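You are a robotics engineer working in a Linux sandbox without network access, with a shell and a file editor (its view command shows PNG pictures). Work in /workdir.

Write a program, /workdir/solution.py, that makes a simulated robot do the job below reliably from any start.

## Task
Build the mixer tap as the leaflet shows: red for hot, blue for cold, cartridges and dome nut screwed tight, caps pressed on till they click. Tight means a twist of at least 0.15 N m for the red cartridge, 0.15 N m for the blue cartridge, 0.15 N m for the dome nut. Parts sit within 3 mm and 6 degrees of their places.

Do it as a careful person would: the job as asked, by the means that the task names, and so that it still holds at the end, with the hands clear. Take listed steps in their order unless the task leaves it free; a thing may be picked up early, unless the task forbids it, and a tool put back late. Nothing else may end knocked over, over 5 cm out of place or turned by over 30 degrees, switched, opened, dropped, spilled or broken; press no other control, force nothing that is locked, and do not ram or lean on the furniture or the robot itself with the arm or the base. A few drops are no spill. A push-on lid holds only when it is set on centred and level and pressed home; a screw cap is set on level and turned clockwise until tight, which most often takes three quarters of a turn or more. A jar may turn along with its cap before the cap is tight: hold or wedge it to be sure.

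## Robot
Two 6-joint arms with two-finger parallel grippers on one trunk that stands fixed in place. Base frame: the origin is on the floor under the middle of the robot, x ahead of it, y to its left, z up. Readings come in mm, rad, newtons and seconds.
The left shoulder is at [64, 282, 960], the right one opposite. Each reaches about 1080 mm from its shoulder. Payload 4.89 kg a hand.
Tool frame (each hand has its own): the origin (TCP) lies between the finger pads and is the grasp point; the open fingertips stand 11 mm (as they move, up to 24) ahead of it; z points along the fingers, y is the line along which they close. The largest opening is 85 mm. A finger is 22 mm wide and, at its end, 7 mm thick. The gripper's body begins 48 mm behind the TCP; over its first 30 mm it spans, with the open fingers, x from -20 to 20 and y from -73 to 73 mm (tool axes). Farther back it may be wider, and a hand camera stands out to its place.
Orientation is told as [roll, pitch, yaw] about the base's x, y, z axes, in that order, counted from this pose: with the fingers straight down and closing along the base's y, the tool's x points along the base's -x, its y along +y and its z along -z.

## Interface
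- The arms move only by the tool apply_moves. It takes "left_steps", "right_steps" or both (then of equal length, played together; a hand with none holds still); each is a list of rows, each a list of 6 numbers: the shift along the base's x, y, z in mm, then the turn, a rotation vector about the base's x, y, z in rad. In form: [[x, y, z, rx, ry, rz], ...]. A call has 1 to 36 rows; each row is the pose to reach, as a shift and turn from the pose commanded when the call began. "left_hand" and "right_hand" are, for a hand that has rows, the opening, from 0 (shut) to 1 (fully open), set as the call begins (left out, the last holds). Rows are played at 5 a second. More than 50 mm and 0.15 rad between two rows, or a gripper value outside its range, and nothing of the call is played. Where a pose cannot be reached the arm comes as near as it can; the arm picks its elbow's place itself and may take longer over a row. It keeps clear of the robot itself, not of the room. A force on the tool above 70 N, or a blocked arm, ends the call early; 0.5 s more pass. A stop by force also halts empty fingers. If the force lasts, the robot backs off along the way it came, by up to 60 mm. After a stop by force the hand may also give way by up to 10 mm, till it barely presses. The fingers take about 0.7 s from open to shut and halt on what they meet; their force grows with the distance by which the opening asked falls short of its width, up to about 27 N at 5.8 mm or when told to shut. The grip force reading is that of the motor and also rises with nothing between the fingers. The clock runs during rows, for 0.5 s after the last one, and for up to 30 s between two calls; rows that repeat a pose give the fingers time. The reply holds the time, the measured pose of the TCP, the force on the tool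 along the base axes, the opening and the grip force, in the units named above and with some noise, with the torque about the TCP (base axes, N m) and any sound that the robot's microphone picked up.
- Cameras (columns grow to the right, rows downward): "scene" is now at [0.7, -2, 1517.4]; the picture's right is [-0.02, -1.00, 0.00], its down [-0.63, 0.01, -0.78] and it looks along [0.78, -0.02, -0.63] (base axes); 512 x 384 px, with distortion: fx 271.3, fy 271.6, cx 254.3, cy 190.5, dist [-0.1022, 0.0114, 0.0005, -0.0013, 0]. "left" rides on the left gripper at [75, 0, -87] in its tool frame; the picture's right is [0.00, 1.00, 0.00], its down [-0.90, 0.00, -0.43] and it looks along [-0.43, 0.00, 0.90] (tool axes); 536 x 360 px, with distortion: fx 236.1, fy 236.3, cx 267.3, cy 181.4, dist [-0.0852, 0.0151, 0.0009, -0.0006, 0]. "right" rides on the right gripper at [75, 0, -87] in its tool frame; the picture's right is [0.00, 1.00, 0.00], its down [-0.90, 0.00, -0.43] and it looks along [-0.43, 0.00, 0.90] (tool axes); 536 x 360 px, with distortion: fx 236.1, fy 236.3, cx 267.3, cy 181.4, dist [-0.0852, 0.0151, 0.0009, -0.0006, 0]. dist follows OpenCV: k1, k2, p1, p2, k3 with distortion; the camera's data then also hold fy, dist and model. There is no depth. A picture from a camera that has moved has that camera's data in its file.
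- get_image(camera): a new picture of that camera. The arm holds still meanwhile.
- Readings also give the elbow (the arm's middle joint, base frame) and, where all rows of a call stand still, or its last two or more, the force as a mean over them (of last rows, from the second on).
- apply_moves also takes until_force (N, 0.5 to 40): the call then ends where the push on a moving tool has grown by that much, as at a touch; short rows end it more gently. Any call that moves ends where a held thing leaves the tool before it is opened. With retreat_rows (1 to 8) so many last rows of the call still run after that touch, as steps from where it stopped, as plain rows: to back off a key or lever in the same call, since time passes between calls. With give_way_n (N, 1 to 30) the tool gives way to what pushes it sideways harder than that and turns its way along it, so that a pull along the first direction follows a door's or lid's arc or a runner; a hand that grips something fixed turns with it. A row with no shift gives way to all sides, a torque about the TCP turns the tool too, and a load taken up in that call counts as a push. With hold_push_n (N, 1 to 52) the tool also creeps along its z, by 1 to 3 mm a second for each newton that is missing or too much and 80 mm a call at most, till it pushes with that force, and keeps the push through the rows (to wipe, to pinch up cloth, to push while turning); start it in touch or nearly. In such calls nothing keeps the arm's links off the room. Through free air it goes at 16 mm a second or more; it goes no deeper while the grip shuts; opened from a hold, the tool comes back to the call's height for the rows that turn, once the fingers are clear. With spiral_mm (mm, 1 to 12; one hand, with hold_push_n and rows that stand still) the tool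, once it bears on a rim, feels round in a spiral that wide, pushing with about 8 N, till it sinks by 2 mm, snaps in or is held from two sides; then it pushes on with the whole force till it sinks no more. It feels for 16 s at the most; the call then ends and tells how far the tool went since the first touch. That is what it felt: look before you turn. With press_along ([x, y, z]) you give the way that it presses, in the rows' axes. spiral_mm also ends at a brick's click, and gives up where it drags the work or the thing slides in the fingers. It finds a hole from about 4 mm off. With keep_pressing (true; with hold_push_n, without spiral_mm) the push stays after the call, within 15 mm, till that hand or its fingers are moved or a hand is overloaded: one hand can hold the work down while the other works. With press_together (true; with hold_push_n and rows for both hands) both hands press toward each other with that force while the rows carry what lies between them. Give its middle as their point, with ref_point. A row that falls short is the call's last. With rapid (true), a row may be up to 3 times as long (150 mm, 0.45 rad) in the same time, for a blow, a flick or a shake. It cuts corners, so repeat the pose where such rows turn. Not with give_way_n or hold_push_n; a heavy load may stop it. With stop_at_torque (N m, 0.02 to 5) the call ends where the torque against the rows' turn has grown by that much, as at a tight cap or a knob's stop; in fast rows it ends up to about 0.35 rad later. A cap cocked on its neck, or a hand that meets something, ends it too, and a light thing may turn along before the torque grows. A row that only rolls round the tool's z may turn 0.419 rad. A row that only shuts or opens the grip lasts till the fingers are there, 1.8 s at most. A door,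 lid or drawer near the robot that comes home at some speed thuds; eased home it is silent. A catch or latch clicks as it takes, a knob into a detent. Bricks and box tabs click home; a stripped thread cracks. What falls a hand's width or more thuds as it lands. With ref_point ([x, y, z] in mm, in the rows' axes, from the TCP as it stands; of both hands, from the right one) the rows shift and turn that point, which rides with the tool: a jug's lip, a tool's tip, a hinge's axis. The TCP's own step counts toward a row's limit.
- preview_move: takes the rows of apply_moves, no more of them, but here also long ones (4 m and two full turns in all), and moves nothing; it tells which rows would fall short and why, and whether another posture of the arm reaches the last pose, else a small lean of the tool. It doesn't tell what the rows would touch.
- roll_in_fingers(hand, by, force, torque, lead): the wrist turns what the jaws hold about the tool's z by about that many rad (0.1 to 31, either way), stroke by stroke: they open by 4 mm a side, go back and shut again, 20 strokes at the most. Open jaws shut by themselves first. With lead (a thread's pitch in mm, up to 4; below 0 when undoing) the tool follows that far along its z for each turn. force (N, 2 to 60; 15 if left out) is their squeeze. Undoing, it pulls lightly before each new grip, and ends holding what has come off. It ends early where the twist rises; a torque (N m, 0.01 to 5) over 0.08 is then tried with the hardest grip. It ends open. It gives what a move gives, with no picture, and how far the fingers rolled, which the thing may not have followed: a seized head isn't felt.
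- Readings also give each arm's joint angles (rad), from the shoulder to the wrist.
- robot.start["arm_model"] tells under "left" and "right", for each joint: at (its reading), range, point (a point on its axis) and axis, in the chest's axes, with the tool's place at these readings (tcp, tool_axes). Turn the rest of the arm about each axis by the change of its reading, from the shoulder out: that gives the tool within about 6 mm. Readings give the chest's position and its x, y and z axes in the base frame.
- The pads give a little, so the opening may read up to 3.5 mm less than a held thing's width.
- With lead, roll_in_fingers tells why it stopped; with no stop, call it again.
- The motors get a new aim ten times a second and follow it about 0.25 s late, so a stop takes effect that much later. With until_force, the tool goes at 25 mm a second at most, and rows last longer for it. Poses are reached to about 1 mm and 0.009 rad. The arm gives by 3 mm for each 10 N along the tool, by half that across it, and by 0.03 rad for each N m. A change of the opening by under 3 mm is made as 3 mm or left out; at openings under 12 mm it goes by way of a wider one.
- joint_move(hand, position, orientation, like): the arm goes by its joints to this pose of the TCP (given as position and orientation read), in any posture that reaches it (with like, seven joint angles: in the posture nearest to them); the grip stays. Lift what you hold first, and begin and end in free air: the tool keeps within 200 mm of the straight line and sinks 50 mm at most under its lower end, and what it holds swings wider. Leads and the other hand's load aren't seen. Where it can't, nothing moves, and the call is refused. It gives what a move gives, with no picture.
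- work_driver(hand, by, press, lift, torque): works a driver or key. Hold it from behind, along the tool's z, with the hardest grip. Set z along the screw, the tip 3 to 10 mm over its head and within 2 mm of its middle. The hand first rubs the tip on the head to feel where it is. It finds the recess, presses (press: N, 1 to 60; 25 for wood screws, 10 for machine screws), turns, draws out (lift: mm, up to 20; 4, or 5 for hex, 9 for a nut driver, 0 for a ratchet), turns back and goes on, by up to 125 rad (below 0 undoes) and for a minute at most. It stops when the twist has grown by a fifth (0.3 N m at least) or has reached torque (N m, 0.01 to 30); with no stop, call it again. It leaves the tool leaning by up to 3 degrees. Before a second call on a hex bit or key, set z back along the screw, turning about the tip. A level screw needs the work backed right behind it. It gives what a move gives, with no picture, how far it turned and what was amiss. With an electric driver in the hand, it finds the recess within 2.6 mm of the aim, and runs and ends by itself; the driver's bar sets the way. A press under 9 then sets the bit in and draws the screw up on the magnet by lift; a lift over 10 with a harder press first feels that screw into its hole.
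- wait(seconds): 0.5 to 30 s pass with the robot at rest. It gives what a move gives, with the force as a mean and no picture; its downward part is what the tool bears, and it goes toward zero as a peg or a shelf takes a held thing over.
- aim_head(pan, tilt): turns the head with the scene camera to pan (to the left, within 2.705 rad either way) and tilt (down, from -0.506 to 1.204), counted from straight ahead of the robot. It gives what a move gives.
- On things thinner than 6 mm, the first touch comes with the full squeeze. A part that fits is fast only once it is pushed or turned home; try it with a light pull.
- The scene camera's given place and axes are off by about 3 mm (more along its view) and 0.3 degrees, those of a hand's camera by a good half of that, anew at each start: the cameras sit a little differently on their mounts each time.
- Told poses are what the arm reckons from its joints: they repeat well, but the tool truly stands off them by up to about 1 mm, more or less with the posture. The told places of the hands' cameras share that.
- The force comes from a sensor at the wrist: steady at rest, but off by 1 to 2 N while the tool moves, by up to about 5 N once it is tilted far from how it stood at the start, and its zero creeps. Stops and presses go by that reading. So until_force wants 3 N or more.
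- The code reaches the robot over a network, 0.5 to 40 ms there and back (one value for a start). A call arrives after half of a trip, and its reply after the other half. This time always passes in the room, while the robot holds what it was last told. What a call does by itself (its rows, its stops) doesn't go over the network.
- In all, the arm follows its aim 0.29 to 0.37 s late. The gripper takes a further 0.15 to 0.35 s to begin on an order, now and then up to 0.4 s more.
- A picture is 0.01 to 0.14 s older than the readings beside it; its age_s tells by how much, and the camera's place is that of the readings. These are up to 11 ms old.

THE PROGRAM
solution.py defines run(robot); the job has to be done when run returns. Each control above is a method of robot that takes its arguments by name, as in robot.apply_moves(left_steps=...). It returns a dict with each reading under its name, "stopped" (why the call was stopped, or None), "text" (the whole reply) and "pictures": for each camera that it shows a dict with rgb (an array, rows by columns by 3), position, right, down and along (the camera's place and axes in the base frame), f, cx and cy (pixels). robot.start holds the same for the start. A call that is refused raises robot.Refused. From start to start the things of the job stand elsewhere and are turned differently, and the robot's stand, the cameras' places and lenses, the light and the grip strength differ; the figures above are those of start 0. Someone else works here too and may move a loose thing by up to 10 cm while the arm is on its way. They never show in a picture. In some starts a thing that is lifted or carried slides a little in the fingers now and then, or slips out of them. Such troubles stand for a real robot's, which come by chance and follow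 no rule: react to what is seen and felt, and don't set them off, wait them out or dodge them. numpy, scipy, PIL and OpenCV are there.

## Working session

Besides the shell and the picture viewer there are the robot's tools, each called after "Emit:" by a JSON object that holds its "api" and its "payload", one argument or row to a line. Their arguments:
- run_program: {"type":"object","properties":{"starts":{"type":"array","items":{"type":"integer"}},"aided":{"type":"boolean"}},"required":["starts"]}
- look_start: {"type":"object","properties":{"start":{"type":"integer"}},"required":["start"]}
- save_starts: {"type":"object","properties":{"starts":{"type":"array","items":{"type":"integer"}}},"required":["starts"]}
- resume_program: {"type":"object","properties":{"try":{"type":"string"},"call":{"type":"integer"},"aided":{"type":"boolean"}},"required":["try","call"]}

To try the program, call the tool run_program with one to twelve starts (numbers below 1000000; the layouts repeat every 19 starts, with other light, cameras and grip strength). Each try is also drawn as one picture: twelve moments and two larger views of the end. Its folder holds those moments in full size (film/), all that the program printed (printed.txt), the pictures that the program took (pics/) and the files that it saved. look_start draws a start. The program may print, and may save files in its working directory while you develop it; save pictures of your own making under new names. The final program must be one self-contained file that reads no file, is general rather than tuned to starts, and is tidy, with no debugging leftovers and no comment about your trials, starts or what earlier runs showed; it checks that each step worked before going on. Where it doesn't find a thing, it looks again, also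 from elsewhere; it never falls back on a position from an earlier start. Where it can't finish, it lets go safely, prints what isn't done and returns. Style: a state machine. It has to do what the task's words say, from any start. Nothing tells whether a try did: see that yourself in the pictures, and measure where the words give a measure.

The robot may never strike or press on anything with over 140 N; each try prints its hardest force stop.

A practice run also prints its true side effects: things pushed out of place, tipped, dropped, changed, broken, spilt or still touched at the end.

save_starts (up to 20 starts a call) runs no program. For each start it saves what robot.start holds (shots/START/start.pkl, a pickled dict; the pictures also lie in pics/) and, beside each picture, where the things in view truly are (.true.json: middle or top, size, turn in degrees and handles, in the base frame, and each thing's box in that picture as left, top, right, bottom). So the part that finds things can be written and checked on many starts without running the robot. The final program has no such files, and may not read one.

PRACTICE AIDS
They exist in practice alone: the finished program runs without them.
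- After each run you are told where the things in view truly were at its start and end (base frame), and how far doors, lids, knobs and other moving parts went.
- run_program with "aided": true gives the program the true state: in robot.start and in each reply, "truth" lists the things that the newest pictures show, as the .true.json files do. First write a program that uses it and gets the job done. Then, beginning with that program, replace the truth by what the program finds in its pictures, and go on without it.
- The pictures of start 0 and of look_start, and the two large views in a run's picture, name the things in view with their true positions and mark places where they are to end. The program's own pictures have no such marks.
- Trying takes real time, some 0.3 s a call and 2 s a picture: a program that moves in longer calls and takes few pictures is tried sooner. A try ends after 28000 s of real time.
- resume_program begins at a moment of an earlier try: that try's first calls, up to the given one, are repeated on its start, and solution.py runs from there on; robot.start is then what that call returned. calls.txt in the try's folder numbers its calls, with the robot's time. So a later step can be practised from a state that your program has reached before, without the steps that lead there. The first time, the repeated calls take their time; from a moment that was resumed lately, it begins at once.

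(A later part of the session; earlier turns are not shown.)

Emit:
{"api": "run_program", "payload": {
  "starts": [0,1,2,3,4,5,7,8,13,14,15,28],
  "aided": true
}}

```text
start 0: the program ran to its end; ended at 1380 s after 564 calls; force stops 0; side effects: none; picture: runs/037_start0/film.png
truly, at the start (base frame, mm): mixer body middle [787.0, -81.0, 912.0], turned -3.0 degrees; rubber seal middle [724.0, -235.0, 868.0], turned 180.0 degrees; chrome cover middle [745.0, 270.0, 878.0], turned 180.0 degrees; tap handle middle [835.0, 270.0, 875.0], turned 180.0 degrees; glide ring middle [784.0, -240.0, 874.0], turned 180.0 degrees; rubber seal middle [723.0, -290.0, 868.0], turned 180.0 degrees; chrome cover middle [745.0, 110.0, 878.0], turned 180.0 degrees; tap handle middle [835.0, 110.0, 875.0], turned 180.0 degrees; glide ring middle [783.0, -310.0, 874.0], turned 180.0 degrees; swivel spout middle [843.0, -339.0, 899.0], turned 180.0 degrees; red cartridge middle [835.0, 190.0, 897.0], turned 180.0 degrees; red handle cap middle [723.0, -405.0, 870.0], turned 180.0 degrees; blue cartridge middle [745.0, 190.0, 897.0], turned 180.0 degrees; blue handle cap middle [723.0, -350.0, 870.0], turned 180.0 degrees; dome nut middle [783.0, -380.0, 875.0], turned 180.0 degrees; kitchen scale tare button middle [714.0, 375.0, 879.0], slid to -0.0 (shut 0.0, open 2.0)
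truly, at the end (base frame, mm): mixer body middle [787.0, -81.0, 912.0], turned -3.0 degrees; chrome cover middle [714.0, -42.0, 924.0], turned 150.0 degrees; tap handle middle [714.0, -42.0, 949.0], turned 132.0 degrees; glide ring middle [789.0, -45.0, 909.0], turned -160.0 degrees; chrome cover middle [863.0, -48.0, 924.0], turned 170.0 degrees; tap handle middle [864.0, -49.0, 949.0], turned -179.0 degrees; glide ring middle [789.0, -45.0, 950.0], turned -110.0 degrees; swivel spout middle [786.0, -112.0, 944.0], turned -3.0 degrees; red cartridge middle [714.0, -42.0, 936.0], turned -174.0 degrees; red handle cap middle [714.0, -42.0, 967.0], turned -146.0 degrees; blue cartridge middle [864.0, -49.0, 936.0], turned 89.0 degrees; dome nut middle [789.0, -46.0, 964.0], turned -142.0 degrees; kitchen scale middle [800.0, 430.0, 869.0], turned -90.0 degrees; teal tray middle [788.0, -320.0, 881.0], turned -90.0 degrees; potato middle [760.0, 640.0, 886.0], turned 180.0 degrees
truly, parts that move: kitchen scale tare button slides from 0 (shut) to 2 (open) mm: -0 at the start, -0 to -0 on the way, -0 at the end; kettle switch turns from 0 (shut) to 14 (open) degrees: 0 at the start, 0 to 0 on the way, 0 at the end; top drawer slides from 0 (shut) to 515 (open) mm: -0 at the start, -0 to -0 on the way, -0 at the end

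start 1: the program ran to its end; ended at 1647 s after 696 calls; force stops 0; side effects: none; picture: runs/037_start1/film.png
truly, at the start (base frame, mm): mixer body middle [756.0, -18.0, 912.0], turned -95.0 degrees; rubber seal middle [675.0, -195.0, 868.0], turned 180.0 degrees; chrome cover middle [695.0, 320.0, 878.0], turned -180.0 degrees; tap handle middle [785.0, 320.0, 875.0], turned -180.0 degrees; glide ring middle [735.0, -200.0, 874.0], turned -180.0 degrees; rubber seal middle [675.0, -250.0, 868.0], turned 180.0 degrees; chrome cover middle [695.0, 160.0, 878.0], turned -180.0 degrees; tap handle middle [785.0, 160.0, 875.0], turned -180.0 degrees; glide ring middle [735.0, -270.0, 874.0], turned -180.0 degrees; swivel spout middle [795.0, -299.0, 899.0], turned 180.0 degrees; red cartridge middle [785.0, 240.0, 897.0], turned 180.0 degrees; red handle cap middle [675.0, -365.0, 870.0], turned -180.0 degrees; blue cartridge middle [695.0, 240.0, 897.0], turned 180.0 degrees; blue handle cap middle [675.0, -310.0, 870.0], turned 180.0 degrees; dome nut middle [735.0, -340.0, 875.0], turned -180.0 degrees; kitchen scale tare button middle [664.0, 425.0, 879.0], slid to -0.0 (shut 0.0, open 2.0)
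truly, at the end (base frame, mm): mixer body middle [756.0, -17.0, 912.0], turned -95.0 degrees; chrome cover middle [784.0, -95.0, 924.0], turned 132.0 degrees; tap handle middle [783.0, -96.0, 949.0], turned 177.0 degrees; glide ring middle [791.0, -21.0, 909.0], turned -145.0 degrees; chrome cover middle [799.0, 54.0, 924.0], turned 150.0 degrees; tap handle middle [798.0, 53.0, 949.0], turned 175.0 degrees; glide ring middle [791.0, -20.0, 950.0], turned -169.0 degrees; swivel spout middle [725.0, -14.0, 944.0], turned -96.0 degrees; red handle cap middle [798.0, 54.0, 967.0], turned -148.0 degrees; blue cartridge middle [784.0, -95.0, 936.0], turned -174.0 degrees; blue handle cap middle [784.0, -95.0, 967.0], turned -170.0 degrees; dome nut middle [791.0, -21.0, 964.0], turned -159.0 degrees; kitchen scale middle [750.0, 480.0, 869.0], turned -90.0 degrees; teal tray middle [740.0, -280.0, 881.0], turned -90.0 degrees; green tray middle [740.0, 240.0, 866.0], turned -90.0 degrees; potato middle [710.0, 690.0, 886.0], turned -180.0 degrees
truly, parts that move: kitchen scale tare button slides from 0 (shut) to 2 (open) mm: -0 at the start, -0 to -0 on the way, -0 at the end; top drawer slides from 0 (shut) to 515 (open) mm: -0 at the start, -0 to -0 on the way, -0 at the end

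start 2: the program ran to its end; ended at 2804 s after 1243 calls; force stops 0; side effects: none; picture: runs/037_start2/film.png
truly, at the start (base frame, mm): mixer body middle [676.0, -74.0, 912.0], turned -175.0 degrees; rubber seal middle [616.0, -236.0, 868.0], turned 179.0 degrees; chrome cover middle [637.0, 281.0, 878.0], turned -180.0 degrees; tap handle middle [727.0, 282.0, 875.0], turned -180.0 degrees; glide ring middle [675.0, -243.0, 874.0], turned 179.0 degrees; rubber seal middle [614.0, -291.0, 868.0], turned 179.0 degrees; chrome cover middle [638.0, 121.0, 878.0], turned -180.0 degrees; tap handle middle [728.0, 122.0, 875.0], turned -180.0 degrees; glide ring middle [674.0, -313.0, 874.0], turned 179.0 degrees; swivel spout middle [733.0, -343.0, 899.0], turned 179.0 degrees; red cartridge middle [727.0, 202.0, 897.0], turned -180.0 degrees; red handle cap middle [611.0, -406.0, 870.0], turned 179.0 degrees; blue cartridge middle [637.0, 201.0, 897.0], turned -180.0 degrees; blue handle cap middle [613.0, -351.0, 870.0], turned 179.0 degrees; dome nut middle [672.0, -383.0, 875.0], turned 179.0 degrees; green tray middle [682.0, 201.0, 866.0], turned -90.0 degrees
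truly, at the end (base frame, mm): mixer body middle [676.0, -74.0, 912.0], turned -175.0 degrees; chrome cover middle [604.0, -116.0, 924.0], turned 160.0 degrees; tap handle middle [755.0, -103.0, 949.0], turned 138.0 degrees; glide ring middle [680.0, -109.0, 909.0], turned -161.0 degrees; chrome cover middle [754.0, -102.0, 924.0], turned 172.0 degrees; tap handle middle [605.0, -116.0, 949.0], turned 139.0 degrees; glide ring middle [680.0, -109.0, 921.0], turned -105.0 degrees; swivel spout middle [638.0, -46.0, 900.0], turned -51.0 degrees; blue handle cap middle [605.0, -116.0, 967.0], turned -146.0 degrees; dome nut middle [680.0, -109.0, 964.0], turned -143.0 degrees; kitchen scale tare button middle [614.0, 375.0, 879.0], slid to -0.0 (shut 0.0, open 2.0); kitchen scale middle [700.0, 430.0, 869.0], turned -90.0 degrees; teal tray middle [678.0, -323.0, 881.0], turned -91.0 degrees; potato middle [660.0, 640.0, 886.0], turned 180.0 degrees; green tray middle [682.0, 201.0, 866.0], turned -90.0 degrees
truly, parts that move: kitchen scale tare button slides from 0 (shut) to 2 (open) mm: -0 at the start, -0 to -0 on the way, -0 at the end; top drawer slides from 0 (shut) to 515 (open) mm: -0 at the start, -0 to -0 on the way, -0 at the end

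start 3: the program ran to its end; ended at 1409 s after 578 calls; force stops 0; side effects: none; picture: runs/037_start3/film.png
truly, at the start (base frame, mm): mixer body middle [756.0, 78.0, 912.0], turned -88.0 degrees; rubber seal middle [673.0, -98.0, 868.0], turned 178.0 degrees; chrome cover middle [688.0, 411.0, 878.0], turned -179.0 degrees; tap handle middle [778.0, 414.0, 875.0], turned -179.0 degrees; glide ring middle [733.0, -105.0, 874.0], turned 178.0 degrees; rubber seal middle [671.0, -153.0, 868.0], turned 178.0 degrees; chrome cover middle [692.0, 252.0, 878.0], turned -179.0 degrees; tap handle middle [782.0, 254.0, 875.0], turned -179.0 degrees; glide ring middle [730.0, -175.0, 874.0], turned 178.0 degrees; swivel spout middle [789.0, -207.0, 899.0], turned 178.0 degrees; red cartridge middle [780.0, 334.0, 897.0], turned -179.0 degrees; red handle cap middle [666.0, -268.0, 870.0], turned 178.0 degrees; blue cartridge middle [690.0, 332.0, 897.0], turned -179.0 degrees; blue handle cap middle [668.0, -213.0, 870.0], turned 178.0 degrees; dome nut middle [727.0, -245.0, 875.0], turned 178.0 degrees; teal tray middle [735.0, -186.0, 881.0], turned -92.0 degrees
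truly, at the end (base frame, mm): mixer body middle [756.0, 78.0, 912.0], turned -88.0 degrees; chrome cover middle [789.0, 154.0, 924.0], turned 142.0 degrees; tap handle middle [793.0, 4.0, 949.0], turned -175.0 degrees; glide ring middle [791.0, 79.0, 909.0], turned 143.0 degrees; chrome cover middle [793.0, 4.0, 924.0], turned 152.0 degrees; tap handle middle [788.0, 154.0, 949.0], turned -178.0 degrees; glide ring middle [791.0, 78.0, 950.0], turned -177.0 degrees; swivel spout middle [724.0, 77.0, 944.0], turned -89.0 degrees; red handle cap middle [788.0, 154.0, 967.0], turned -146.0 degrees; blue handle cap middle [793.0, 4.0, 967.0], turned -155.0 degrees; dome nut middle [791.0, 79.0, 964.0], turned -152.0 degrees; green tray middle [735.0, 333.0, 866.0], turned -89.0 degrees; kitchen scale middle [750.0, 580.0, 869.0], turned -90.0 degrees
truly, parts that move: kitchen scale tare button slides from 0 (shut) to 2 (open) mm: -0 at the start, -0 to -0 on the way, -0 at the end

start 4: the program ran to its end; ended at 1341 s after 566 calls; force stops 0; side effects: none; picture: runs/037_start4/film.png
truly, at the start (base frame, mm): mixer body middle [751.0, -113.0, 912.0], turned -92.0 degrees; rubber seal middle [670.0, -308.0, 868.0], turned 178.0 degrees; chrome cover middle [695.0, 220.0, 878.0], turned -180.0 degrees; tap handle middle [785.0, 220.0, 875.0], turned -180.0 degrees; glide ring middle [730.0, -315.0, 874.0], turned 178.0 degrees; rubber seal middle [669.0, -363.0, 868.0], turned 178.0 degrees; chrome cover middle [695.0, 60.0, 878.0], turned -180.0 degrees; tap handle middle [785.0, 60.0, 875.0], turned -180.0 degrees; glide ring middle [728.0, -385.0, 874.0], turned 178.0 degrees; swivel spout middle [787.0, -416.0, 899.0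], turned 178.0 degrees; red cartridge middle [785.0, 140.0, 897.0], turned 180.0 degrees; red handle cap middle [665.0, -478.0, 870.0], turned 178.0 degrees; blue cartridge middle [695.0, 140.0, 897.0], turned 180.0 degrees; blue handle cap middle [667.0, -423.0, 870.0], turned 178.0 degrees; dome nut middle [726.0, -455.0, 875.0], turned 178.0 degrees; kitchen scale tare button middle [664.0, 325.0, 879.0], slid to -0.0 (shut 0.0, open 2.0)
truly, at the end (base frame, mm): mixer body middle [751.0, -113.0, 912.0], turned -91.0 degrees; chrome cover middle [785.0, -190.0, 924.0], turned 159.0 degrees; tap handle middle [788.0, -39.0, 949.0], turned 179.0 degrees; glide ring middle [787.0, -114.0, 909.0], turned -132.0 degrees; chrome cover middle [789.0, -38.0, 924.0], turned 170.0 degrees; tap handle middle [785.0, -190.0, 949.0], turned 133.0 degrees; swivel spout middle [720.0, -113.0, 944.0], turned -91.0 degrees; red cartridge middle [788.0, -39.0, 936.0], turned -160.0 degrees; red handle cap middle [788.0, -39.0, 967.0], turned -145.0 degrees; blue handle cap middle [784.0, -189.0, 967.0], turned -158.0 degrees; dome nut middle [786.0, -114.0, 964.0], turned -154.0 degrees; kitchen scale tare button middle [664.0, 325.0, 879.0], slid to -0.0 (shut 0.0, open 2.0); teal tray middle [733.0, -396.0, 881.0], turned -92.0 degrees; potato middle [710.0, 590.0, 886.0], turned -180.0 degrees; kitchen scale middle [750.0, 380.0, 869.0], turned -90.0 degrees
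truly, parts that move: kitchen scale tare button slides from 0 (shut) to 2 (open) mm: -0 at the start, -0 to -0 on the way, -0 at the end; top drawer slides from 0 (shut) to 515 (open) mm: -0 at the start, -0 to -0 on the way, -0 at the end

start 5: the program ran to its end; ended at 1380 s after 582 calls; force stops 0; side effects: none; picture: runs/037_start5/film.png
truly, at the start (base frame, mm): mixer body middle [722.0, -67.0, 912.0], turned -88.0 degrees; rubber seal middle [666.0, -258.0, 868.0], turned -179.0 degrees; chrome cover middle [695.0, 270.0, 878.0], turned 180.0 degrees; tap handle middle [785.0, 270.0, 875.0], turned 180.0 degrees; glide ring middle [727.0, -262.0, 874.0], turned -179.0 degrees; rubber seal middle [667.0, -313.0, 868.0], turned -179.0 degrees; chrome cover middle [695.0, 110.0, 878.0], turned 180.0 degrees; tap handle middle [785.0, 110.0, 875.0], turned 180.0 degrees; glide ring middle [728.0, -332.0, 874.0], turned -179.0 degrees; swivel spout middle [788.0, -360.0, 899.0], turned -179.0 degrees; red cartridge middle [785.0, 190.0, 897.0], turned 180.0 degrees; red handle cap middle [669.0, -428.0, 870.0], turned -179.0 degrees; blue cartridge middle [695.0, 190.0, 897.0], turned 180.0 degrees; blue handle cap middle [668.0, -373.0, 870.0], turned -179.0 degrees; dome nut middle [729.0, -402.0, 875.0], turned -179.0 degrees; kitchen scale tare button middle [664.0, 375.0, 879.0], slid to -0.0 (shut 0.0, open 2.0)
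truly, at the end (base frame, mm): mixer body middle [722.0, -67.0, 912.0], turned -88.0 degrees; chrome cover middle [761.0, -142.0, 924.0], turned 140.0 degrees; tap handle middle [754.0, 9.0, 949.0], turned 138.0 degrees; glide ring middle [758.0, -66.0, 909.0], turned -113.0 degrees; chrome cover middle [755.0, 9.0, 924.0], turned -180.0 degrees; tap handle middle [761.0, -141.0, 949.0], turned -176.0 degrees; glide ring middle [757.0, -66.0, 950.0], turned -112.0 degrees; swivel spout middle [691.0, -68.0, 944.0], turned -88.0 degrees; red cartridge middle [754.0, 9.0, 936.0], turned -163.0 degrees; red handle cap middle [754.0, 9.0, 967.0], turned -145.0 degrees; blue cartridge middle [761.0, -141.0, 936.0], turned 165.0 degrees; blue handle cap middle [761.0, -141.0, 967.0], turned -157.0 degrees; dome nut middle [757.0, -66.0, 964.0], turned -135.0 degrees; kitchen scale middle [750.0, 430.0, 869.0], turned -90.0 degrees; teal tray middle [733.0, -342.0, 881.0], turned -89.0 degrees; potato middle [710.0, 640.0, 886.0], turned 180.0 degrees
truly, parts that move: kitchen scale tare button slides from 0 (shut) to 2 (open) mm: -0 at the start, -0 to -0 on the way, -0 at the end

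start 7: the program ran to its end; ended at 1321 s after 557 calls; force stops 0; side effects: none; picture: runs/037_start7/film.png
truly, at the start (base frame, mm): mixer body middle [656.0, -205.0, 912.0], turned 2.0 degrees; rubber seal middle [625.0, -345.0, 868.0], turned 180.0 degrees; chrome cover middle [645.0, 170.0, 878.0], turned 180.0 degrees; tap handle middle [735.0, 170.0, 875.0], turned 180.0 degrees; glide ring middle [685.0, -350.0, 874.0], turned 180.0 degrees; rubber seal middle [625.0, -400.0, 868.0], turned 180.0 degrees; chrome cover middle [645.0, 10.0, 878.0], turned 180.0 degrees; tap handle middle [735.0, 10.0, 875.0], turned 180.0 degrees; glide ring middle [685.0, -420.0, 874.0], turned 180.0 degrees; swivel spout middle [745.0, -449.0, 899.0], turned 180.0 degrees; red cartridge middle [735.0, 90.0, 897.0], turned 180.0 degrees; red handle cap middle [625.0, -515.0, 870.0], turned 180.0 degrees; blue cartridge middle [645.0, 90.0, 897.0], turned 180.0 degrees; blue handle cap middle [625.0, -460.0, 870.0], turned 180.0 degrees; dome nut middle [685.0, -490.0, 875.0], turned 180.0 degrees; green tray middle [690.0, 90.0, 866.0], turned -90.0 degrees
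truly, at the end (base frame, mm): mixer body middle [655.0, -205.0, 912.0], turned 2.0 degrees; chrome cover middle [729.0, -168.0, 924.0], turned 149.0 degrees; tap handle middle [729.0, -168.0, 949.0], turned 137.0 degrees; glide ring middle [654.0, -170.0, 909.0], turned -158.0 degrees; chrome cover middle [580.0, -173.0, 924.0], turned 158.0 degrees; tap handle middle [580.0, -173.0, 949.0], turned 138.0 degrees; glide ring middle [654.0, -170.0, 950.0], turned 149.0 degrees; swivel spout middle [656.0, -237.0, 944.0], turned 1.0 degrees; red cartridge middle [579.0, -173.0, 936.0], turned 166.0 degrees; red handle cap middle [579.0, -173.0, 967.0], turned -153.0 degrees; blue cartridge middle [729.0, -168.0, 936.0], turned 169.0 degrees; blue handle cap middle [729.0, -168.0, 967.0], turned -152.0 degrees; dome nut middle [654.0, -170.0, 964.0], turned -148.0 degrees; potato middle [660.0, 540.0, 886.0], turned 180.0 degrees; teal tray middle [690.0, -430.0, 881.0], turned -90.0 degrees; kitchen scale middle [700.0, 330.0, 869.0], turned -90.0 degrees
truly, parts that move: kitchen scale tare button slides from 0 (shut) to 2 (open) mm: -0 at the start, -0 to -0 on the way, -0 at the end

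start 8: the program ran to its end; ended at 1510 s after 639 calls; force stops 0; side effects: none; picture: runs/037_start8/film.png
truly, at the start (base frame, mm): mixer body middle [657.0, 3.0, 912.0], turned -2.0 degrees; rubber seal middle [619.0, -169.0, 868.0], turned 179.0 degrees; chrome cover middle [632.0, 351.0, 878.0], turned -179.0 degrees; tap handle middle [722.0, 353.0, 875.0], turned -179.0 degrees; glide ring middle [679.0, -175.0, 874.0], turned 179.0 degrees; rubber seal middle [618.0, -224.0, 868.0], turned 179.0 degrees; chrome cover middle [635.0, 191.0, 878.0], turned -179.0 degrees; tap handle middle [725.0, 193.0, 875.0], turned -179.0 degrees; glide ring middle [678.0, -245.0, 874.0], turned 179.0 degrees; swivel spout middle [738.0, -274.0, 899.0], turned 179.0 degrees; red cartridge middle [723.0, 273.0, 897.0], turned -179.0 degrees; red handle cap middle [617.0, -339.0, 870.0], turned 179.0 degrees; blue cartridge middle [633.0, 271.0, 897.0], turned -179.0 degrees; blue handle cap middle [618.0, -284.0, 870.0], turned 179.0 degrees; dome nut middle [678.0, -315.0, 875.0], turned 179.0 degrees; green tray middle [678.0, 272.0, 866.0], turned -89.0 degrees
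truly, at the end (base frame, mm): mixer body middle [657.0, 2.0, 912.0], turned -2.0 degrees; chrome cover middle [585.0, 40.0, 924.0], turned 150.0 degrees; tap handle middle [584.0, 40.0, 949.0], turned 179.0 degrees; glide ring middle [659.0, 38.0, 950.0], turned -86.0 degrees; chrome cover middle [733.0, 35.0, 924.0], turned 171.0 degrees; tap handle middle [733.0, 35.0, 949.0], turned 179.0 degrees; glide ring middle [659.0, 38.0, 909.0], turned -150.0 degrees; swivel spout middle [657.0, -29.0, 944.0], turned -2.0 degrees; red handle cap middle [584.0, 40.0, 967.0], turned -139.0 degrees; blue handle cap middle [734.0, 35.0, 967.0], turned -161.0 degrees; dome nut middle [659.0, 37.0, 964.0], turned -144.0 degrees; kitchen scale tare button middle [614.0, 475.0, 879.0], slid to -0.0 (shut 0.0, open 2.0); kitchen scale middle [700.0, 530.0, 869.0], turned -90.0 degrees; green tray middle [678.0, 272.0, 866.0], turned -89.0 degrees; teal tray middle [683.0, -255.0, 881.0], turned -91.0 degrees
truly, parts that move: kitchen scale tare button slides from 0 (shut) to 2 (open) mm: -0 at the start, -0 to -0 on the way, -0 at the end; top drawer slides from 0 (shut) to 515 (open) mm: -0 at the start, -0 to -0 on the way, -0 at the end

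start 13: the program ran to its end; ended at 1664 s after 706 calls; force stops 0; side effects: none; picture: runs/037_start13/film.png
truly, at the start (base frame, mm): mixer body middle [812.0, -28.0, 912.0], turned -93.0 degrees; rubber seal middle [725.0, -195.0, 868.0], turned 180.0 degrees; chrome cover middle [732.0, 306.0, 878.0], turned 180.0 degrees; tap handle middle [822.0, 306.0, 875.0], turned 180.0 degrees; glide ring middle [785.0, -200.0, 874.0], turned 180.0 degrees; rubber seal middle [725.0, -250.0, 868.0], turned 180.0 degrees; chrome cover middle [732.0, 146.0, 878.0], turned 180.0 degrees; tap handle middle [822.0, 146.0, 875.0], turned 180.0 degrees; glide ring middle [785.0, -270.0, 874.0], turned 180.0 degrees; swivel spout middle [845.0, -299.0, 899.0], turned 180.0 degrees; red cartridge middle [822.0, 226.0, 897.0], turned 180.0 degrees; red handle cap middle [725.0, -365.0, 870.0], turned 180.0 degrees; blue cartridge middle [732.0, 226.0, 897.0], turned 180.0 degrees; blue handle cap middle [725.0, -310.0, 870.0], turned 180.0 degrees; dome nut middle [785.0, -340.0, 875.0], turned 180.0 degrees; kitchen scale tare button middle [714.0, 425.0, 879.0], slid to -0.0 (shut 0.0, open 2.0)
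truly, at the end (base frame, mm): mixer body middle [811.0, -28.0, 912.0], turned -93.0 degrees; chrome cover middle [842.0, -106.0, 924.0], turned 136.0 degrees; tap handle middle [851.0, 45.0, 949.0], turned 176.0 degrees; glide ring middle [846.0, -31.0, 950.0], turned -170.0 degrees; chrome cover middle [851.0, 43.0, 924.0], turned 160.0 degrees; tap handle middle [842.0, -106.0, 949.0], turned 132.0 degrees; glide ring middle [847.0, -30.0, 909.0], turned -130.0 degrees; swivel spout middle [780.0, -26.0, 944.0], turned -94.0 degrees; red handle cap middle [851.0, 44.0, 967.0], turned -146.0 degrees; blue handle cap middle [725.0, -310.0, 870.0], turned 180.0 degrees; dome nut middle [846.0, -30.0, 964.0], turned -153.0 degrees; kitchen scale tare button middle [714.0, 425.0, 879.0], slid to -0.0 (shut 0.0, open 2.0); kitchen scale middle [800.0, 480.0, 869.0], turned -90.0 degrees
truly, parts that move: kitchen scale tare button slides from 0 (shut) to 2 (open) mm: -0 at the start, -0 to -0 on the way, -0 at the end; top drawer slides from 0 (shut) to 515 (open) mm: -0 at the start, -0 to -0 on the way, -0 at the end; kettle switch turns from 0 (shut) to 14 (open) degrees: 0 at the start, 0 to 0 on the way, 0 at the end

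start 14: the program ran to its end; ended at 1363 s after 591 calls; force stops 0; side effects: none; picture: runs/037_start14/film.png
truly, at the start (base frame, mm): mixer body middle [798.0, 35.0, 912.0], turned -92.0 degrees; rubber seal middle [725.0, -138.0, 868.0], turned 180.0 degrees; chrome cover middle [745.0, 370.0, 878.0], turned -180.0 degrees; tap handle middle [835.0, 370.0, 875.0], turned -180.0 degrees; glide ring middle [785.0, -143.0, 874.0], turned 180.0 degrees; rubber seal middle [724.0, -193.0, 868.0], turned 180.0 degrees; chrome cover middle [745.0, 210.0, 878.0], turned -180.0 degrees; tap handle middle [835.0, 210.0, 875.0], turned -180.0 degrees; glide ring middle [784.0, -213.0, 874.0], turned 180.0 degrees; swivel spout middle [844.0, -242.0, 899.0], turned 180.0 degrees; red cartridge middle [835.0, 290.0, 897.0], turned 180.0 degrees; red handle cap middle [724.0, -308.0, 870.0], turned 180.0 degrees; blue cartridge middle [745.0, 290.0, 897.0], turned 180.0 degrees; blue handle cap middle [724.0, -253.0, 870.0], turned 180.0 degrees; dome nut middle [784.0, -283.0, 875.0], turned 180.0 degrees; kitchen scale tare button middle [714.0, 475.0, 879.0], slid to -0.0 (shut 0.0, open 2.0)
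truly, at the end (base frame, mm): mixer body middle [799.0, 35.0, 912.0], turned -92.0 degrees; chrome cover middle [832.0, -41.0, 924.0], turned 130.0 degrees; tap handle middle [836.0, 109.0, 949.0], turned 177.0 degrees; glide ring middle [834.0, 34.0, 909.0], turned 104.0 degrees; chrome cover middle [836.0, 109.0, 924.0], turned 161.0 degrees; tap handle middle [831.0, -41.0, 949.0], turned 179.0 degrees; glide ring middle [834.0, 34.0, 950.0], turned 179.0 degrees; swivel spout middle [767.0, 37.0, 944.0], turned -93.0 degrees; red handle cap middle [836.0, 109.0, 967.0], turned -151.0 degrees; blue handle cap middle [831.0, -41.0, 967.0], turned -160.0 degrees; dome nut middle [834.0, 34.0, 964.0], turned -157.0 degrees; kitchen scale middle [800.0, 530.0, 869.0], turned -90.0 degrees; green tray middle [790.0, 290.0, 866.0], turned -90.0 degrees
truly, parts that move: kitchen scale tare button slides from 0 (shut) to 2 (open) mm: -0 at the start, -0 to -0 on the way, -0 at the end

start 15: the program ran to its end; ended at 1278 s after 548 calls; force stops 0; side effects: none; picture: runs/037_start15/film.png
truly, at the start (base frame, mm): mixer body middle [734.0, -41.0, 912.0], turned 175.0 degrees; rubber seal middle [672.0, -220.0, 868.0], turned 179.0 degrees; chrome cover middle [682.0, 312.0, 878.0], turned -180.0 degrees; tap handle middle [772.0, 312.0, 875.0], turned -180.0 degrees; glide ring middle [732.0, -226.0, 874.0], turned 179.0 degrees; rubber seal middle [671.0, -275.0, 868.0], turned 179.0 degrees; chrome cover middle [682.0, 152.0, 878.0], turned -180.0 degrees; tap handle middle [772.0, 152.0, 875.0], turned -180.0 degrees; glide ring middle [731.0, -296.0, 874.0], turned 179.0 degrees; swivel spout middle [791.0, -326.0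, 899.0], turned 179.0 degrees; red cartridge middle [772.0, 232.0, 897.0], turned -180.0 degrees; red handle cap middle [670.0, -390.0, 870.0], turned 179.0 degrees; blue cartridge middle [682.0, 232.0, 897.0], turned -180.0 degrees; blue handle cap middle [671.0, -335.0, 870.0], turned 179.0 degrees; dome nut middle [730.0, -366.0, 875.0], turned 179.0 degrees; green tray middle [727.0, 232.0, 866.0], turned -90.0 degrees
truly, at the end (base frame, mm): mixer body middle [734.0, -41.0, 912.0], turned 175.0 degrees; chrome cover middle [657.0, -70.0, 924.0], turned 150.0 degrees; tap handle middle [806.0, -83.0, 949.0], turned 173.0 degrees; glide ring middle [731.0, -77.0, 950.0], turned -111.0 degrees; chrome cover middle [805.0, -82.0, 924.0], turned 160.0 degrees; tap handle middle [656.0, -70.0, 949.0], turned 131.0 degrees; glide ring middle [731.0, -77.0, 909.0], turned -161.0 degrees; swivel spout middle [737.0, -10.0, 944.0], turned 175.0 degrees; red cartridge middle [806.0, -82.0, 936.0], turned -173.0 degrees; red handle cap middle [806.0, -82.0, 967.0], turned -157.0 degrees; blue cartridge middle [656.0, -70.0, 936.0], turned -175.0 degrees; blue handle cap middle [656.0, -70.0, 967.0], turned -161.0 degrees; dome nut middle [731.0, -76.0, 964.0], turned -140.0 degrees; kitchen scale middle [750.0, 480.0, 869.0], turned -90.0 degrees; teal tray middle [736.0, -306.0, 881.0], turned -91.0 degrees; green tray middle [727.0, 232.0, 866.0], turned -90.0 degrees
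truly, parts that move: kitchen scale tare button slides from 0 (shut) to 2 (open) mm: -0 at the start, -0 to -0 on the way, -0 at the end; top drawer slides from 0 (shut) to 515 (open) mm: -0 at the start, -0 to -0 on the way, -0 at the end

start 28: the program ran to its end; ended at 2224 s after 1035 calls; force stops 0; side effects: none; picture: runs/037_start28/film.png
truly, at the start (base frame, mm): mixer body middle [707.0, 18.0, 912.0], turned -88.0 degrees; rubber seal middle [624.0, -148.0, 868.0], turned 179.0 degrees; chrome cover middle [634.0, 366.0, 878.0], turned 179.0 degrees; tap handle middle [724.0, 365.0, 875.0], turned 179.0 degrees; glide ring middle [684.0, -154.0, 874.0], turned 179.0 degrees; rubber seal middle [623.0, -203.0, 868.0], turned 179.0 degrees; chrome cover middle [632.0, 206.0, 878.0], turned 179.0 degrees; tap handle middle [722.0, 205.0, 875.0], turned 179.0 degrees; glide ring middle [683.0, -224.0, 874.0], turned 179.0 degrees; swivel spout middle [742.0, -254.0, 899.0], turned 179.0 degrees; red cartridge middle [723.0, 285.0, 897.0], turned 179.0 degrees; red handle cap middle [621.0, -318.0, 870.0], turned 179.0 degrees; blue cartridge middle [633.0, 286.0, 897.0], turned 179.0 degrees; blue handle cap middle [622.0, -263.0, 870.0], turned 179.0 degrees; dome nut middle [682.0, -294.0, 875.0], turned 179.0 degrees; green tray middle [678.0, 285.0, 866.0], turned -91.0 degrees
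truly, at the end (base frame, mm): mixer body middle [707.0, 18.0, 912.0], turned -88.0 degrees; chrome cover middle [740.0, 94.0, 924.0], turned 139.0 degrees; tap handle middle [740.0, 94.0, 949.0], turned -180.0 degrees; glide ring middle [742.0, 19.0, 913.0], turned -161.0 degrees; chrome cover middle [744.0, -57.0, 924.0], turned 156.0 degrees; tap handle middle [744.0, -56.0, 949.0], turned 136.0 degrees; glide ring middle [742.0, 20.0, 908.0], turned -145.0 degrees; swivel spout middle [633.0, -28.0, 881.0], turned 3.0 degrees; red handle cap middle [740.0, 94.0, 967.0], turned -151.0 degrees; blue handle cap middle [744.0, -56.0, 967.0], turned -161.0 degrees; dome nut middle [742.0, 19.0, 964.0], turned -157.0 degrees; green tray middle [678.0, 285.0, 866.0], turned -91.0 degrees; kitchen scale middle [700.0, 530.0, 869.0], turned -90.0 degrees; teal tray middle [688.0, -234.0, 881.0], turned -91.0 degrees
truly, parts that move: kitchen scale tare button slides from 0 (shut) to 2 (open) mm: -0 at the start, -0 to -0 on the way, -0 at the end
```

```bash
cd /workdir; cp final_v2.py solution.py; for s in 0 1 2 3 4 5 7 8 13 14 15 28; do echo "--- $s"; grep -E "^#|   look |leads" runs/037_start$s/log.txt | cut -c1-170 | sed 's/Step 12, swivel spout/S/'; done
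```

```text
--- 0
#    DROP swivel spout in carry at [  8. -53.  75.] z126
# S: it was let slip
# S: it is not on the tap
   leads [[794.0, -92.0, 35.0], [794.0, -92.0, 35.0], [794.0, -92.0, 35.0], [787.0, -98.0, 31.0]]
# S: it is found out of its place
   look swivel spout [ 764. -154.   32.] s0.29 lean 17 n6 | err 1.1 tilt 17 [  -1.   17. -116.]
#    DONE swivel spout 3 ([-2.0, -67.0, 15.0], 2)
# The tap is built.
--- 1
# Step 1, rubber seal: it slipped out of the fingers
# Step 1, rubber seal: it is not on the tap
   leads [[696.0, 17.0, 20.0], [853.0, 150.0, 8.0], [816.0, 0.0, 20.0], [696.0, 17.0, 20.0], [853.0, 150.0, 8.0]]
# Step 1, rubber seal: it is found out of its place
   look rubber seal [696.  17.  21.] s0.45 lean 93 n6 | err 0.6 tilt 90
   look rubber seal [ 674. -187.    8.] s0.57 lean 177 n6 | err 1.4 tilt 180
#    DONE rubber seal 3 ([-1.0, 0.0, 0.0], 180)
# Step 5, chrome cover: it is not there on a closer look
#    DONE chrome cover 1 ([0.0, 0.0, 0.0], 0)
#    DROP swivel spout in carry at [   3. -250.   75.] z126
# S: it was let slip
   leads [[763.0, -270.0, 30.0], [763.0, -270.0, 30.0], [762.0, -269.0, 30.0], [763.0, -269.0, 30.0], [763.0, -269.0, 31.0]]
# S: it is found out of its place
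   look swivel spout [ 744. -204.   25.] s0.36 lean 69 n6 | err 1.5 tilt 67 [-69.  10.  92.]
# S: it is found out of its place
   look swivel spout [ 699. -297.   28.] s0.34 lean 13 n6 | err 1.5 tilt 14 [ -3.  13. -93.]
#    DONE swivel spout 3 ([-66.0, 6.0, 15.0], 2)
# The tap is built.
--- 2
#    DROP swivel spout in lower at [ 0.  0. 39.] z90
# S: it was let slip
# S: it is not on the tap
   leads [[625.0, 24.0, 15.0], [623.0, 27.0, 13.0], [622.0, 26.0, 16.0], [645.0, -113.0, 63.0], [645.0, -114.0, 62.0]]
   look swivel spout [639. -47.  40.] s0.26 lean 109 n6 | err 1.5 tilt 108 [-109.   16.   82.]
   look swivel spout [639. -50.  40.] s0.23 lean 109 n6 | err 2.1 tilt 108 [-110.   15.   82.]
   leads [[562.0, -339.0, 1.0], [569.0, -348.0, 11.0], [563.0, -384.0, 4.0], [562.0, -339.0, 2.0], [562.0, -339.0, 2.0]]
   look swivel spout [ 569. -393.    6.] s0.19 lean 92 n6 | err 353.2 tilt 108 [ 92.  -0. -63.]
   look swivel spout [ 566. -371.   12.] s0.17 lean 139 n6 | err 332.8 tilt 108 [144. -21. -75.]
   look swivel spout [ 566. -391.    9.] s0.17 lean 96 n6 | err 351.9 tilt 108 [ 96.  -4. -66.]
   leads [[567.0, 166.0, 4.0], [567.0, 166.0, 4.0], [567.0, 166.0, 5.0], [567.0, 166.0, 4.0], [567.0, 161.0, 5.0]]
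   look swivel spout [572. 109.  10.] s0.19 lean 106 n6 | err 173.9 tilt 108 [106. -11. -63.]
# S: it can't be found
#    FAILED swivel spout
# Step 13, glide ring: it is not on the tap
   leads [[647.0, -64.0, 32.0], [625.0, -19.0, 23.0], [639.0, -48.0, 31.0], [634.0, 16.0, 19.0], [631.0, -16.0, 28.0]]
   look glide ring [639. -46.  30.] s0.28 lean 86 n6 | err 77.7 tilt 2
   look glide ring [633. -17.  20.] s0.30 lean 113 n6 | err 107.0 tilt 2
   look glide ring [642. -46.  32.] s0.27 lean 76 n6 | err 75.4 tilt 2
   look glide ring [636.  17.  20.] s0.32 lean 89 n6 | err 136.5 tilt 2
   look glide ring [631. -19.  22.] s0.30 lean 107 n6 | err 105.5 tilt 2
   leads [[672.0, -246.0, 16.0], [672.0, -246.0, 16.0]]
   look glide ring [ 672. -245.   16.] s0.24 lean 155 n6 | err 140.7 tilt 2
   leads [[727.0, 200.0, 11.0], [640.0, 200.0, 11.0]]
   look glide ring [723. 201.  11.] s0.26 lean 15 n6 | err 315.6 tilt 2
   look glide ring [633. 201.  11.] s0.27 lean 170 n6 | err 315.8 tilt 2
# Step 13, glide ring: it can't be found
#    FAILED glide ring
# Step 14, dome nut: the spout pointed 31 degrees off
# Step 14, dome nut: the spout pointed 31 degrees off
# Step 14, dome nut: the spout pointed 31 degrees off
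# Step 14, dome nut: the spout pointed 31 degrees off
# Step 14, dome nut: the spout pointed 29 degrees off
# Step 14, dome nut: the spout pointed 29 degrees off
# Step 14, dome nut: the spout pointed 21 degrees off
# Step 14, dome nut: the spout pointed 31 degrees off
# Step 14, dome nut: the spout pointed 31 degrees off
# Step 14, dome nut: the spout's arm can't be seen
# Step 14, dome nut: the spout pointed 31 degrees off
# Step 14, dome nut: the spout pointed 31 degrees off
# Step 14, dome nut: the spout pointed 29 degrees off
#    FAILED dome nut
# The tap is built.
--- 3
#    DROP swivel spout in carry at [  0. -32.  75.] z126
# S: it was let slip
# S: it is not on the tap
   leads [[745.0, 50.0, 28.0], [849.0, 0.0, 14.0], [848.0, 1.0, 17.0]]
# S: it is found out of its place
   look swivel spout [677.  48.  20.] s0.32 lean 90 n6 | err 1.5 tilt 90 [-90.   8. 167.]
# S: it is found out of its place
   look swivel spout [ 675. -163.   27.] s0.40 lean 13 n6 | err 1.7 tilt 13 [  0.  13. -94.]
#    DONE swivel spout 4 ([-66.0, -1.0, 15.0], 2)
# The tap is built.
--- 4
# S: it slipped out of the fingers
   leads [[780.0, -421.0, 19.0], [780.0, -421.0, 19.0], [851.0, -422.0, 14.0], [780.0, -421.0, 18.0], [780.0, -421.0, 18.0]]
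# S: it is found out of its place
   look swivel spout [ 741. -364.   19.] s0.35 lean 91 n6 | err 1.0 tilt 90 [-91.   2. 111.]
# S: it is found out of its place
   look swivel spout [ 687. -415.   27.] s0.31 lean 13 n6 | err 0.9 tilt 14 [  4.  13. -87.]
#    DONE swivel spout 3 ([-66.0, 2.0, 15.0], 2)
# The tap is built.
--- 5
#    DROP swivel spout in carry at [  27. -298.   74.] z125
# S: it was let slip
   leads [[756.0, -348.0, 23.0], [756.0, -347.0, 22.0], [756.0, -348.0, 22.0], [757.0, -348.0, 26.0], [757.0, -347.0, 26.0]]
# S: it is found out of its place
   look swivel spout [ 732. -284.   26.] s0.41 lean 71 n6 | err 2.0 tilt 70 [-71.   5.  98.]
# S: it is found out of its place
   look swivel spout [ 687. -360.   27.] s0.35 lean 14 n6 | err 1.9 tilt 14 [  4.  13. -89.]
#    DONE swivel spout 3 ([-67.0, -2.0, 15.0], 2)
# The tap is built.
--- 7
#    DROP swivel spout in carry at [  72. -276.   75.] z126
# S: it was let slip
   leads [[729.0, -436.0, 25.0], [729.0, -436.0, 25.0], [729.0, -436.0, 24.0], [729.0, -436.0, 25.0], [729.0, -436.0, 24.0]]
# S: it is found out of its place
   look swivel spout [ 685. -384.   27.] s0.39 lean 13 n6 | err 2.0 tilt 14 [ -4.  13. 130.]
# S: the spout pointed -3 degrees off
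#    DONE swivel spout 3 ([3.0, -67.0, 15.0], 2)
# Step 13, glide ring: it is not where it was
#    DONE glide ring 1 ([1.0, 0.0, 0.0], 178)
# The tap is built.
--- 8
#    DROP swivel spout in carry at [  42. -197.   75.] z126
# S: it was let slip
   leads [[716.0, -153.0, 24.0], [716.0, -153.0, 24.0], [716.0, -153.0, 24.0], [717.0, -153.0, 25.0], [717.0, -153.0, 25.0]]
# S: it is found out of its place
   look swivel spout [ 649. -151.   29.] s0.39 lean 10 n6 | err 1.9 tilt 9 [ -0.  10. 179.]
#    DONE swivel spout 2 ([-4.0, -66.0, 15.0], 2)
# Step 13, glide ring: it is not where it was
   leads [[692.0, -180.0, 13.0], [692.0, -180.0, 14.0], [692.0, -180.0, 14.0]]
# Step 13, glide ring: it is found out of its place
   look glide ring [ 693. -180.   14.] s0.59 lean 154 n6 | err 1.0 tilt 27
   look glide ring [ 634. -209.    6.] s0.68 lean 1 n6 | err 1.2 tilt 0
#    DONE glide ring 2 ([0.0, 0.0, 0.0], 2)
# The tap is built.
--- 13
   leads [[726.0, -311.0, 15.0], [725.0, -310.0, 15.0]]
   look blue handle cap [ 727. -310.   16.] s0.31 lean 36 n6 | err 6.4 tilt 0
   leads []
   leads [[790.0, -101.0, 17.0], [790.0, -101.0, 17.0], [791.0, -100.0, 20.0]]
   look blue handle cap [ 790. -102.   17.] s0.27 lean 14 n6 | err 218.0 tilt 0
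# Step 10, blue handle cap: it can't be found
#    FAILED blue handle cap
#    DROP swivel spout in grip at [   0. -335.  -10.] z41
# S: it was let slip
   leads [[846.0, -365.0, 21.0], [846.0, -365.0, 21.0], [846.0, -365.0, 22.0], [846.0, -366.0, 22.0], [845.0, -366.0, 22.0]]
# S: it is found out of its place
   look swivel spout [ 847. -299.   38.] s0.36 lean 1 n6 | err 2.3 tilt 0 [-0.  1. 88.]
#    DONE swivel spout 2 ([-67.0, 5.0, 15.0], 2)
# The tap is built.
--- 14
# Step 6, chrome cover: the fingers did not get it
# Step 6, chrome cover: it is not where it was
#    DONE chrome cover 2 ([0.0, -0.0, 0.0], 0)
# Step 8, tap handle: it stood -7 degrees askew
#    DONE tap handle 1 ([-1.0, -0.0, 0.0], 0)
#    DROP swivel spout in carry at [  10. -343.   12.] z63
# S: it was let slip
   leads [[845.0, -300.0, 50.0], [845.0, -300.0, 50.0], [844.0, -294.0, 49.0], [843.0, -299.0, 49.0], [843.0, -299.0, 49.0]]
# S: it is found out of its place
   look swivel spout [ 845. -232.   47.] s0.33 lean 16 n6 | err 1.3 tilt 15 [ 3. 16. 90.]
#    DONE swivel spout 2 ([-65.0, 4.0, 15.0], 2)
# The tap is built.
--- 15
# Step 1, rubber seal: it is not there on a closer look
#    DONE rubber seal 1 ([-1.0, -1.0, 0.0], 0)
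#    DROP swivel spout in lower at [ 0. -0. 47.] z98
# S: it was let slip
# S: it stands 27 mm too high
#    DONE swivel spout 2 ([6.0, 65.0, 15.0], 2)
# The tap is built.
--- 28
#    DROP swivel spout in carry at [  0. -26.  75.] z126
# S: it was let slip
# S: it is not on the tap
   leads [[797.0, -53.0, 19.0]]
   look swivel spout [ 801. -128.   15.] s0.18 lean 125 n6 | err 195.5 tilt 90 [125.  -6. -69.]
   leads [[766.0, -104.0, 16.0], [769.0, -104.0, 16.0], [765.0, -103.0, 16.0], [773.0, -100.0, 12.0], [786.0, -101.0, 15.0]]
   look swivel spout [ 737. -102.    9.] s0.21 lean 98 n6 | err 127.9 tilt 90 [-98.  -4. -28.]
   look swivel spout [ 733. -102.    9.] s0.20 lean 81 n6 | err 125.0 tilt 90 [-81.   2. -28.]
   look swivel spout [ 801. -151.   10.] s0.25 lean 150 n6 | err 208.0 tilt 90 [163. -24. -83.]
   leads [[562.0, 308.0, 0.0], [566.0, 229.0, 13.0], [566.0, 229.0, 13.0], [566.0, 229.0, 12.0], [566.0, 229.0, 13.0]]
   look swivel spout [568. 352.   9.] s0.16 lean 79 n6 | err 385.6 tilt 90 [-79.   0.  66.]
   look swivel spout [568. 220.   9.] s0.17 lean 91 n6 | err 257.1 tilt 90 [ 91.  -4. -65.]
# S: it can't be found
#    FAILED swivel spout
# Step 13, glide ring: it met nothing at its place
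# Step 13, glide ring: it met nothing at its place
# Step 13, glide ring: it met nothing at its place
# Step 13, glide ring: it met nothing at its place
# Step 13, glide ring: it met nothing at its place
# Step 13, glide ring: it met nothing at its place
# Step 13, glide ring: it met nothing at its place
# Step 13, glide ring: it met nothing at its place
# Step 13, glide ring: it met nothing at its place
# Step 13, glide ring: it met nothing at its place
# Step 13, glide ring: it met nothing at its place
# Step 13, glide ring: it met nothing at its place
# Step 13, glide ring: it met nothing at its place
#    FAILED glide ring
# Step 14, dome nut: the spout's arm can't be seen
# Step 14, dome nut: the spout's arm can't be seen
# Step 14, dome nut: the spout's arm can't be seen
# Step 14, dome nut: the spout's arm can't be seen
# Step 14, dome nut: the spout's arm can't be seen
# Step 14, dome nut: the spout's arm can't be seen
# Step 14, dome nut: the spout's arm can't be seen
# Step 14, dome nut: the spout's arm can't be seen
# Step 14, dome nut: the spout's arm can't be seen
# Step 14, dome nut: the spout's arm can't be seen
# Step 14, dome nut: the spout's arm can't be seen
# Step 14, dome nut: the spout's arm can't be seen
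# Step 14, dome nut: the spout's arm can't be seen
#    FAILED dome nut
# The tap is built.
```

```bash
cd /workdir && ls && wc -l src/*.py && cmp solution.py final_v2.py && echo same && ls runs | tail -30
```

```text
__pycache__
all.pkl
ba.py
ba2.py
build.sh
cart.pkl
chk.py
core.py
cstat.py
dr.py
ds.py
exp_head.py
final_v1.py
final_v2.py
fits.pkl
fits_far.pkl
fits_near.pkl
geo.py
h.py
hk.py
hook_drop.py
hook_err.py
hook_real.py
hook_rec.py
hook_sd.py
hook_spout.py
hook_tmp.py
hook_twist.py
ld.py
lg.py
lib0.py
lk.py
mkres.py
mos.py
nutset.pkl
pics
pj.py
plan19.py
plan_any.py
reach.py
rect.py
rims.py
rl.py
rs.py
runs
shots
slides.py
solution.py
src
src_v1
src_v2
src_v3
src_v4
src_v5
src_v6
src_v7
src_v8
start0
sub.py
sum.py
t_all.py
t_bore.py
t_c1.py
t_cart.py
t_cart2.py
t_cart3.py
t_close.py
t_coarse.py
t_drops.py
t_fine.py
t_fit.py
t_h1.py
t_h2.py
t_h3.py
t_hand.py
t_look.py
t_mask.py
t_n2.py
t_nut.py
t_nutview.py
t_p1.py
t_parts.py
t_right.py
t_s1.py
t_sites.py
t_sp0.py
t_sp1.py
t_sp2.py
t_sp3.py
t_sp4.py
t_sp5.py
t_sp6.py
t_sp7.py
t_sp8.py
t_sq.py
t_tune.py
tr8.py
v1.py
   300 src/a_model.py
   184 src/b_arm.py
   186 src/c_see.py
   156 src/d_plan.py
   239 src/e_parts.py
   257 src/e_tumbled.py
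   103 src/e_wspout.py
   723 src/f_job.py
    68 src/z_dev.py
  2216 total
same
035_start110
035_start111
035_start112
035_start113
035_start114
035_start115
036_start0
036_start1
036_start13
036_start14
036_start15
036_start2
036_start28
036_start3
036_start4
036_start5
036_start7
036_start8
037_start0
037_start1
037_start13
037_start14
037_start15
037_start2
037_start28
037_start3
037_start4
037_start5
037_start7
037_start8
```

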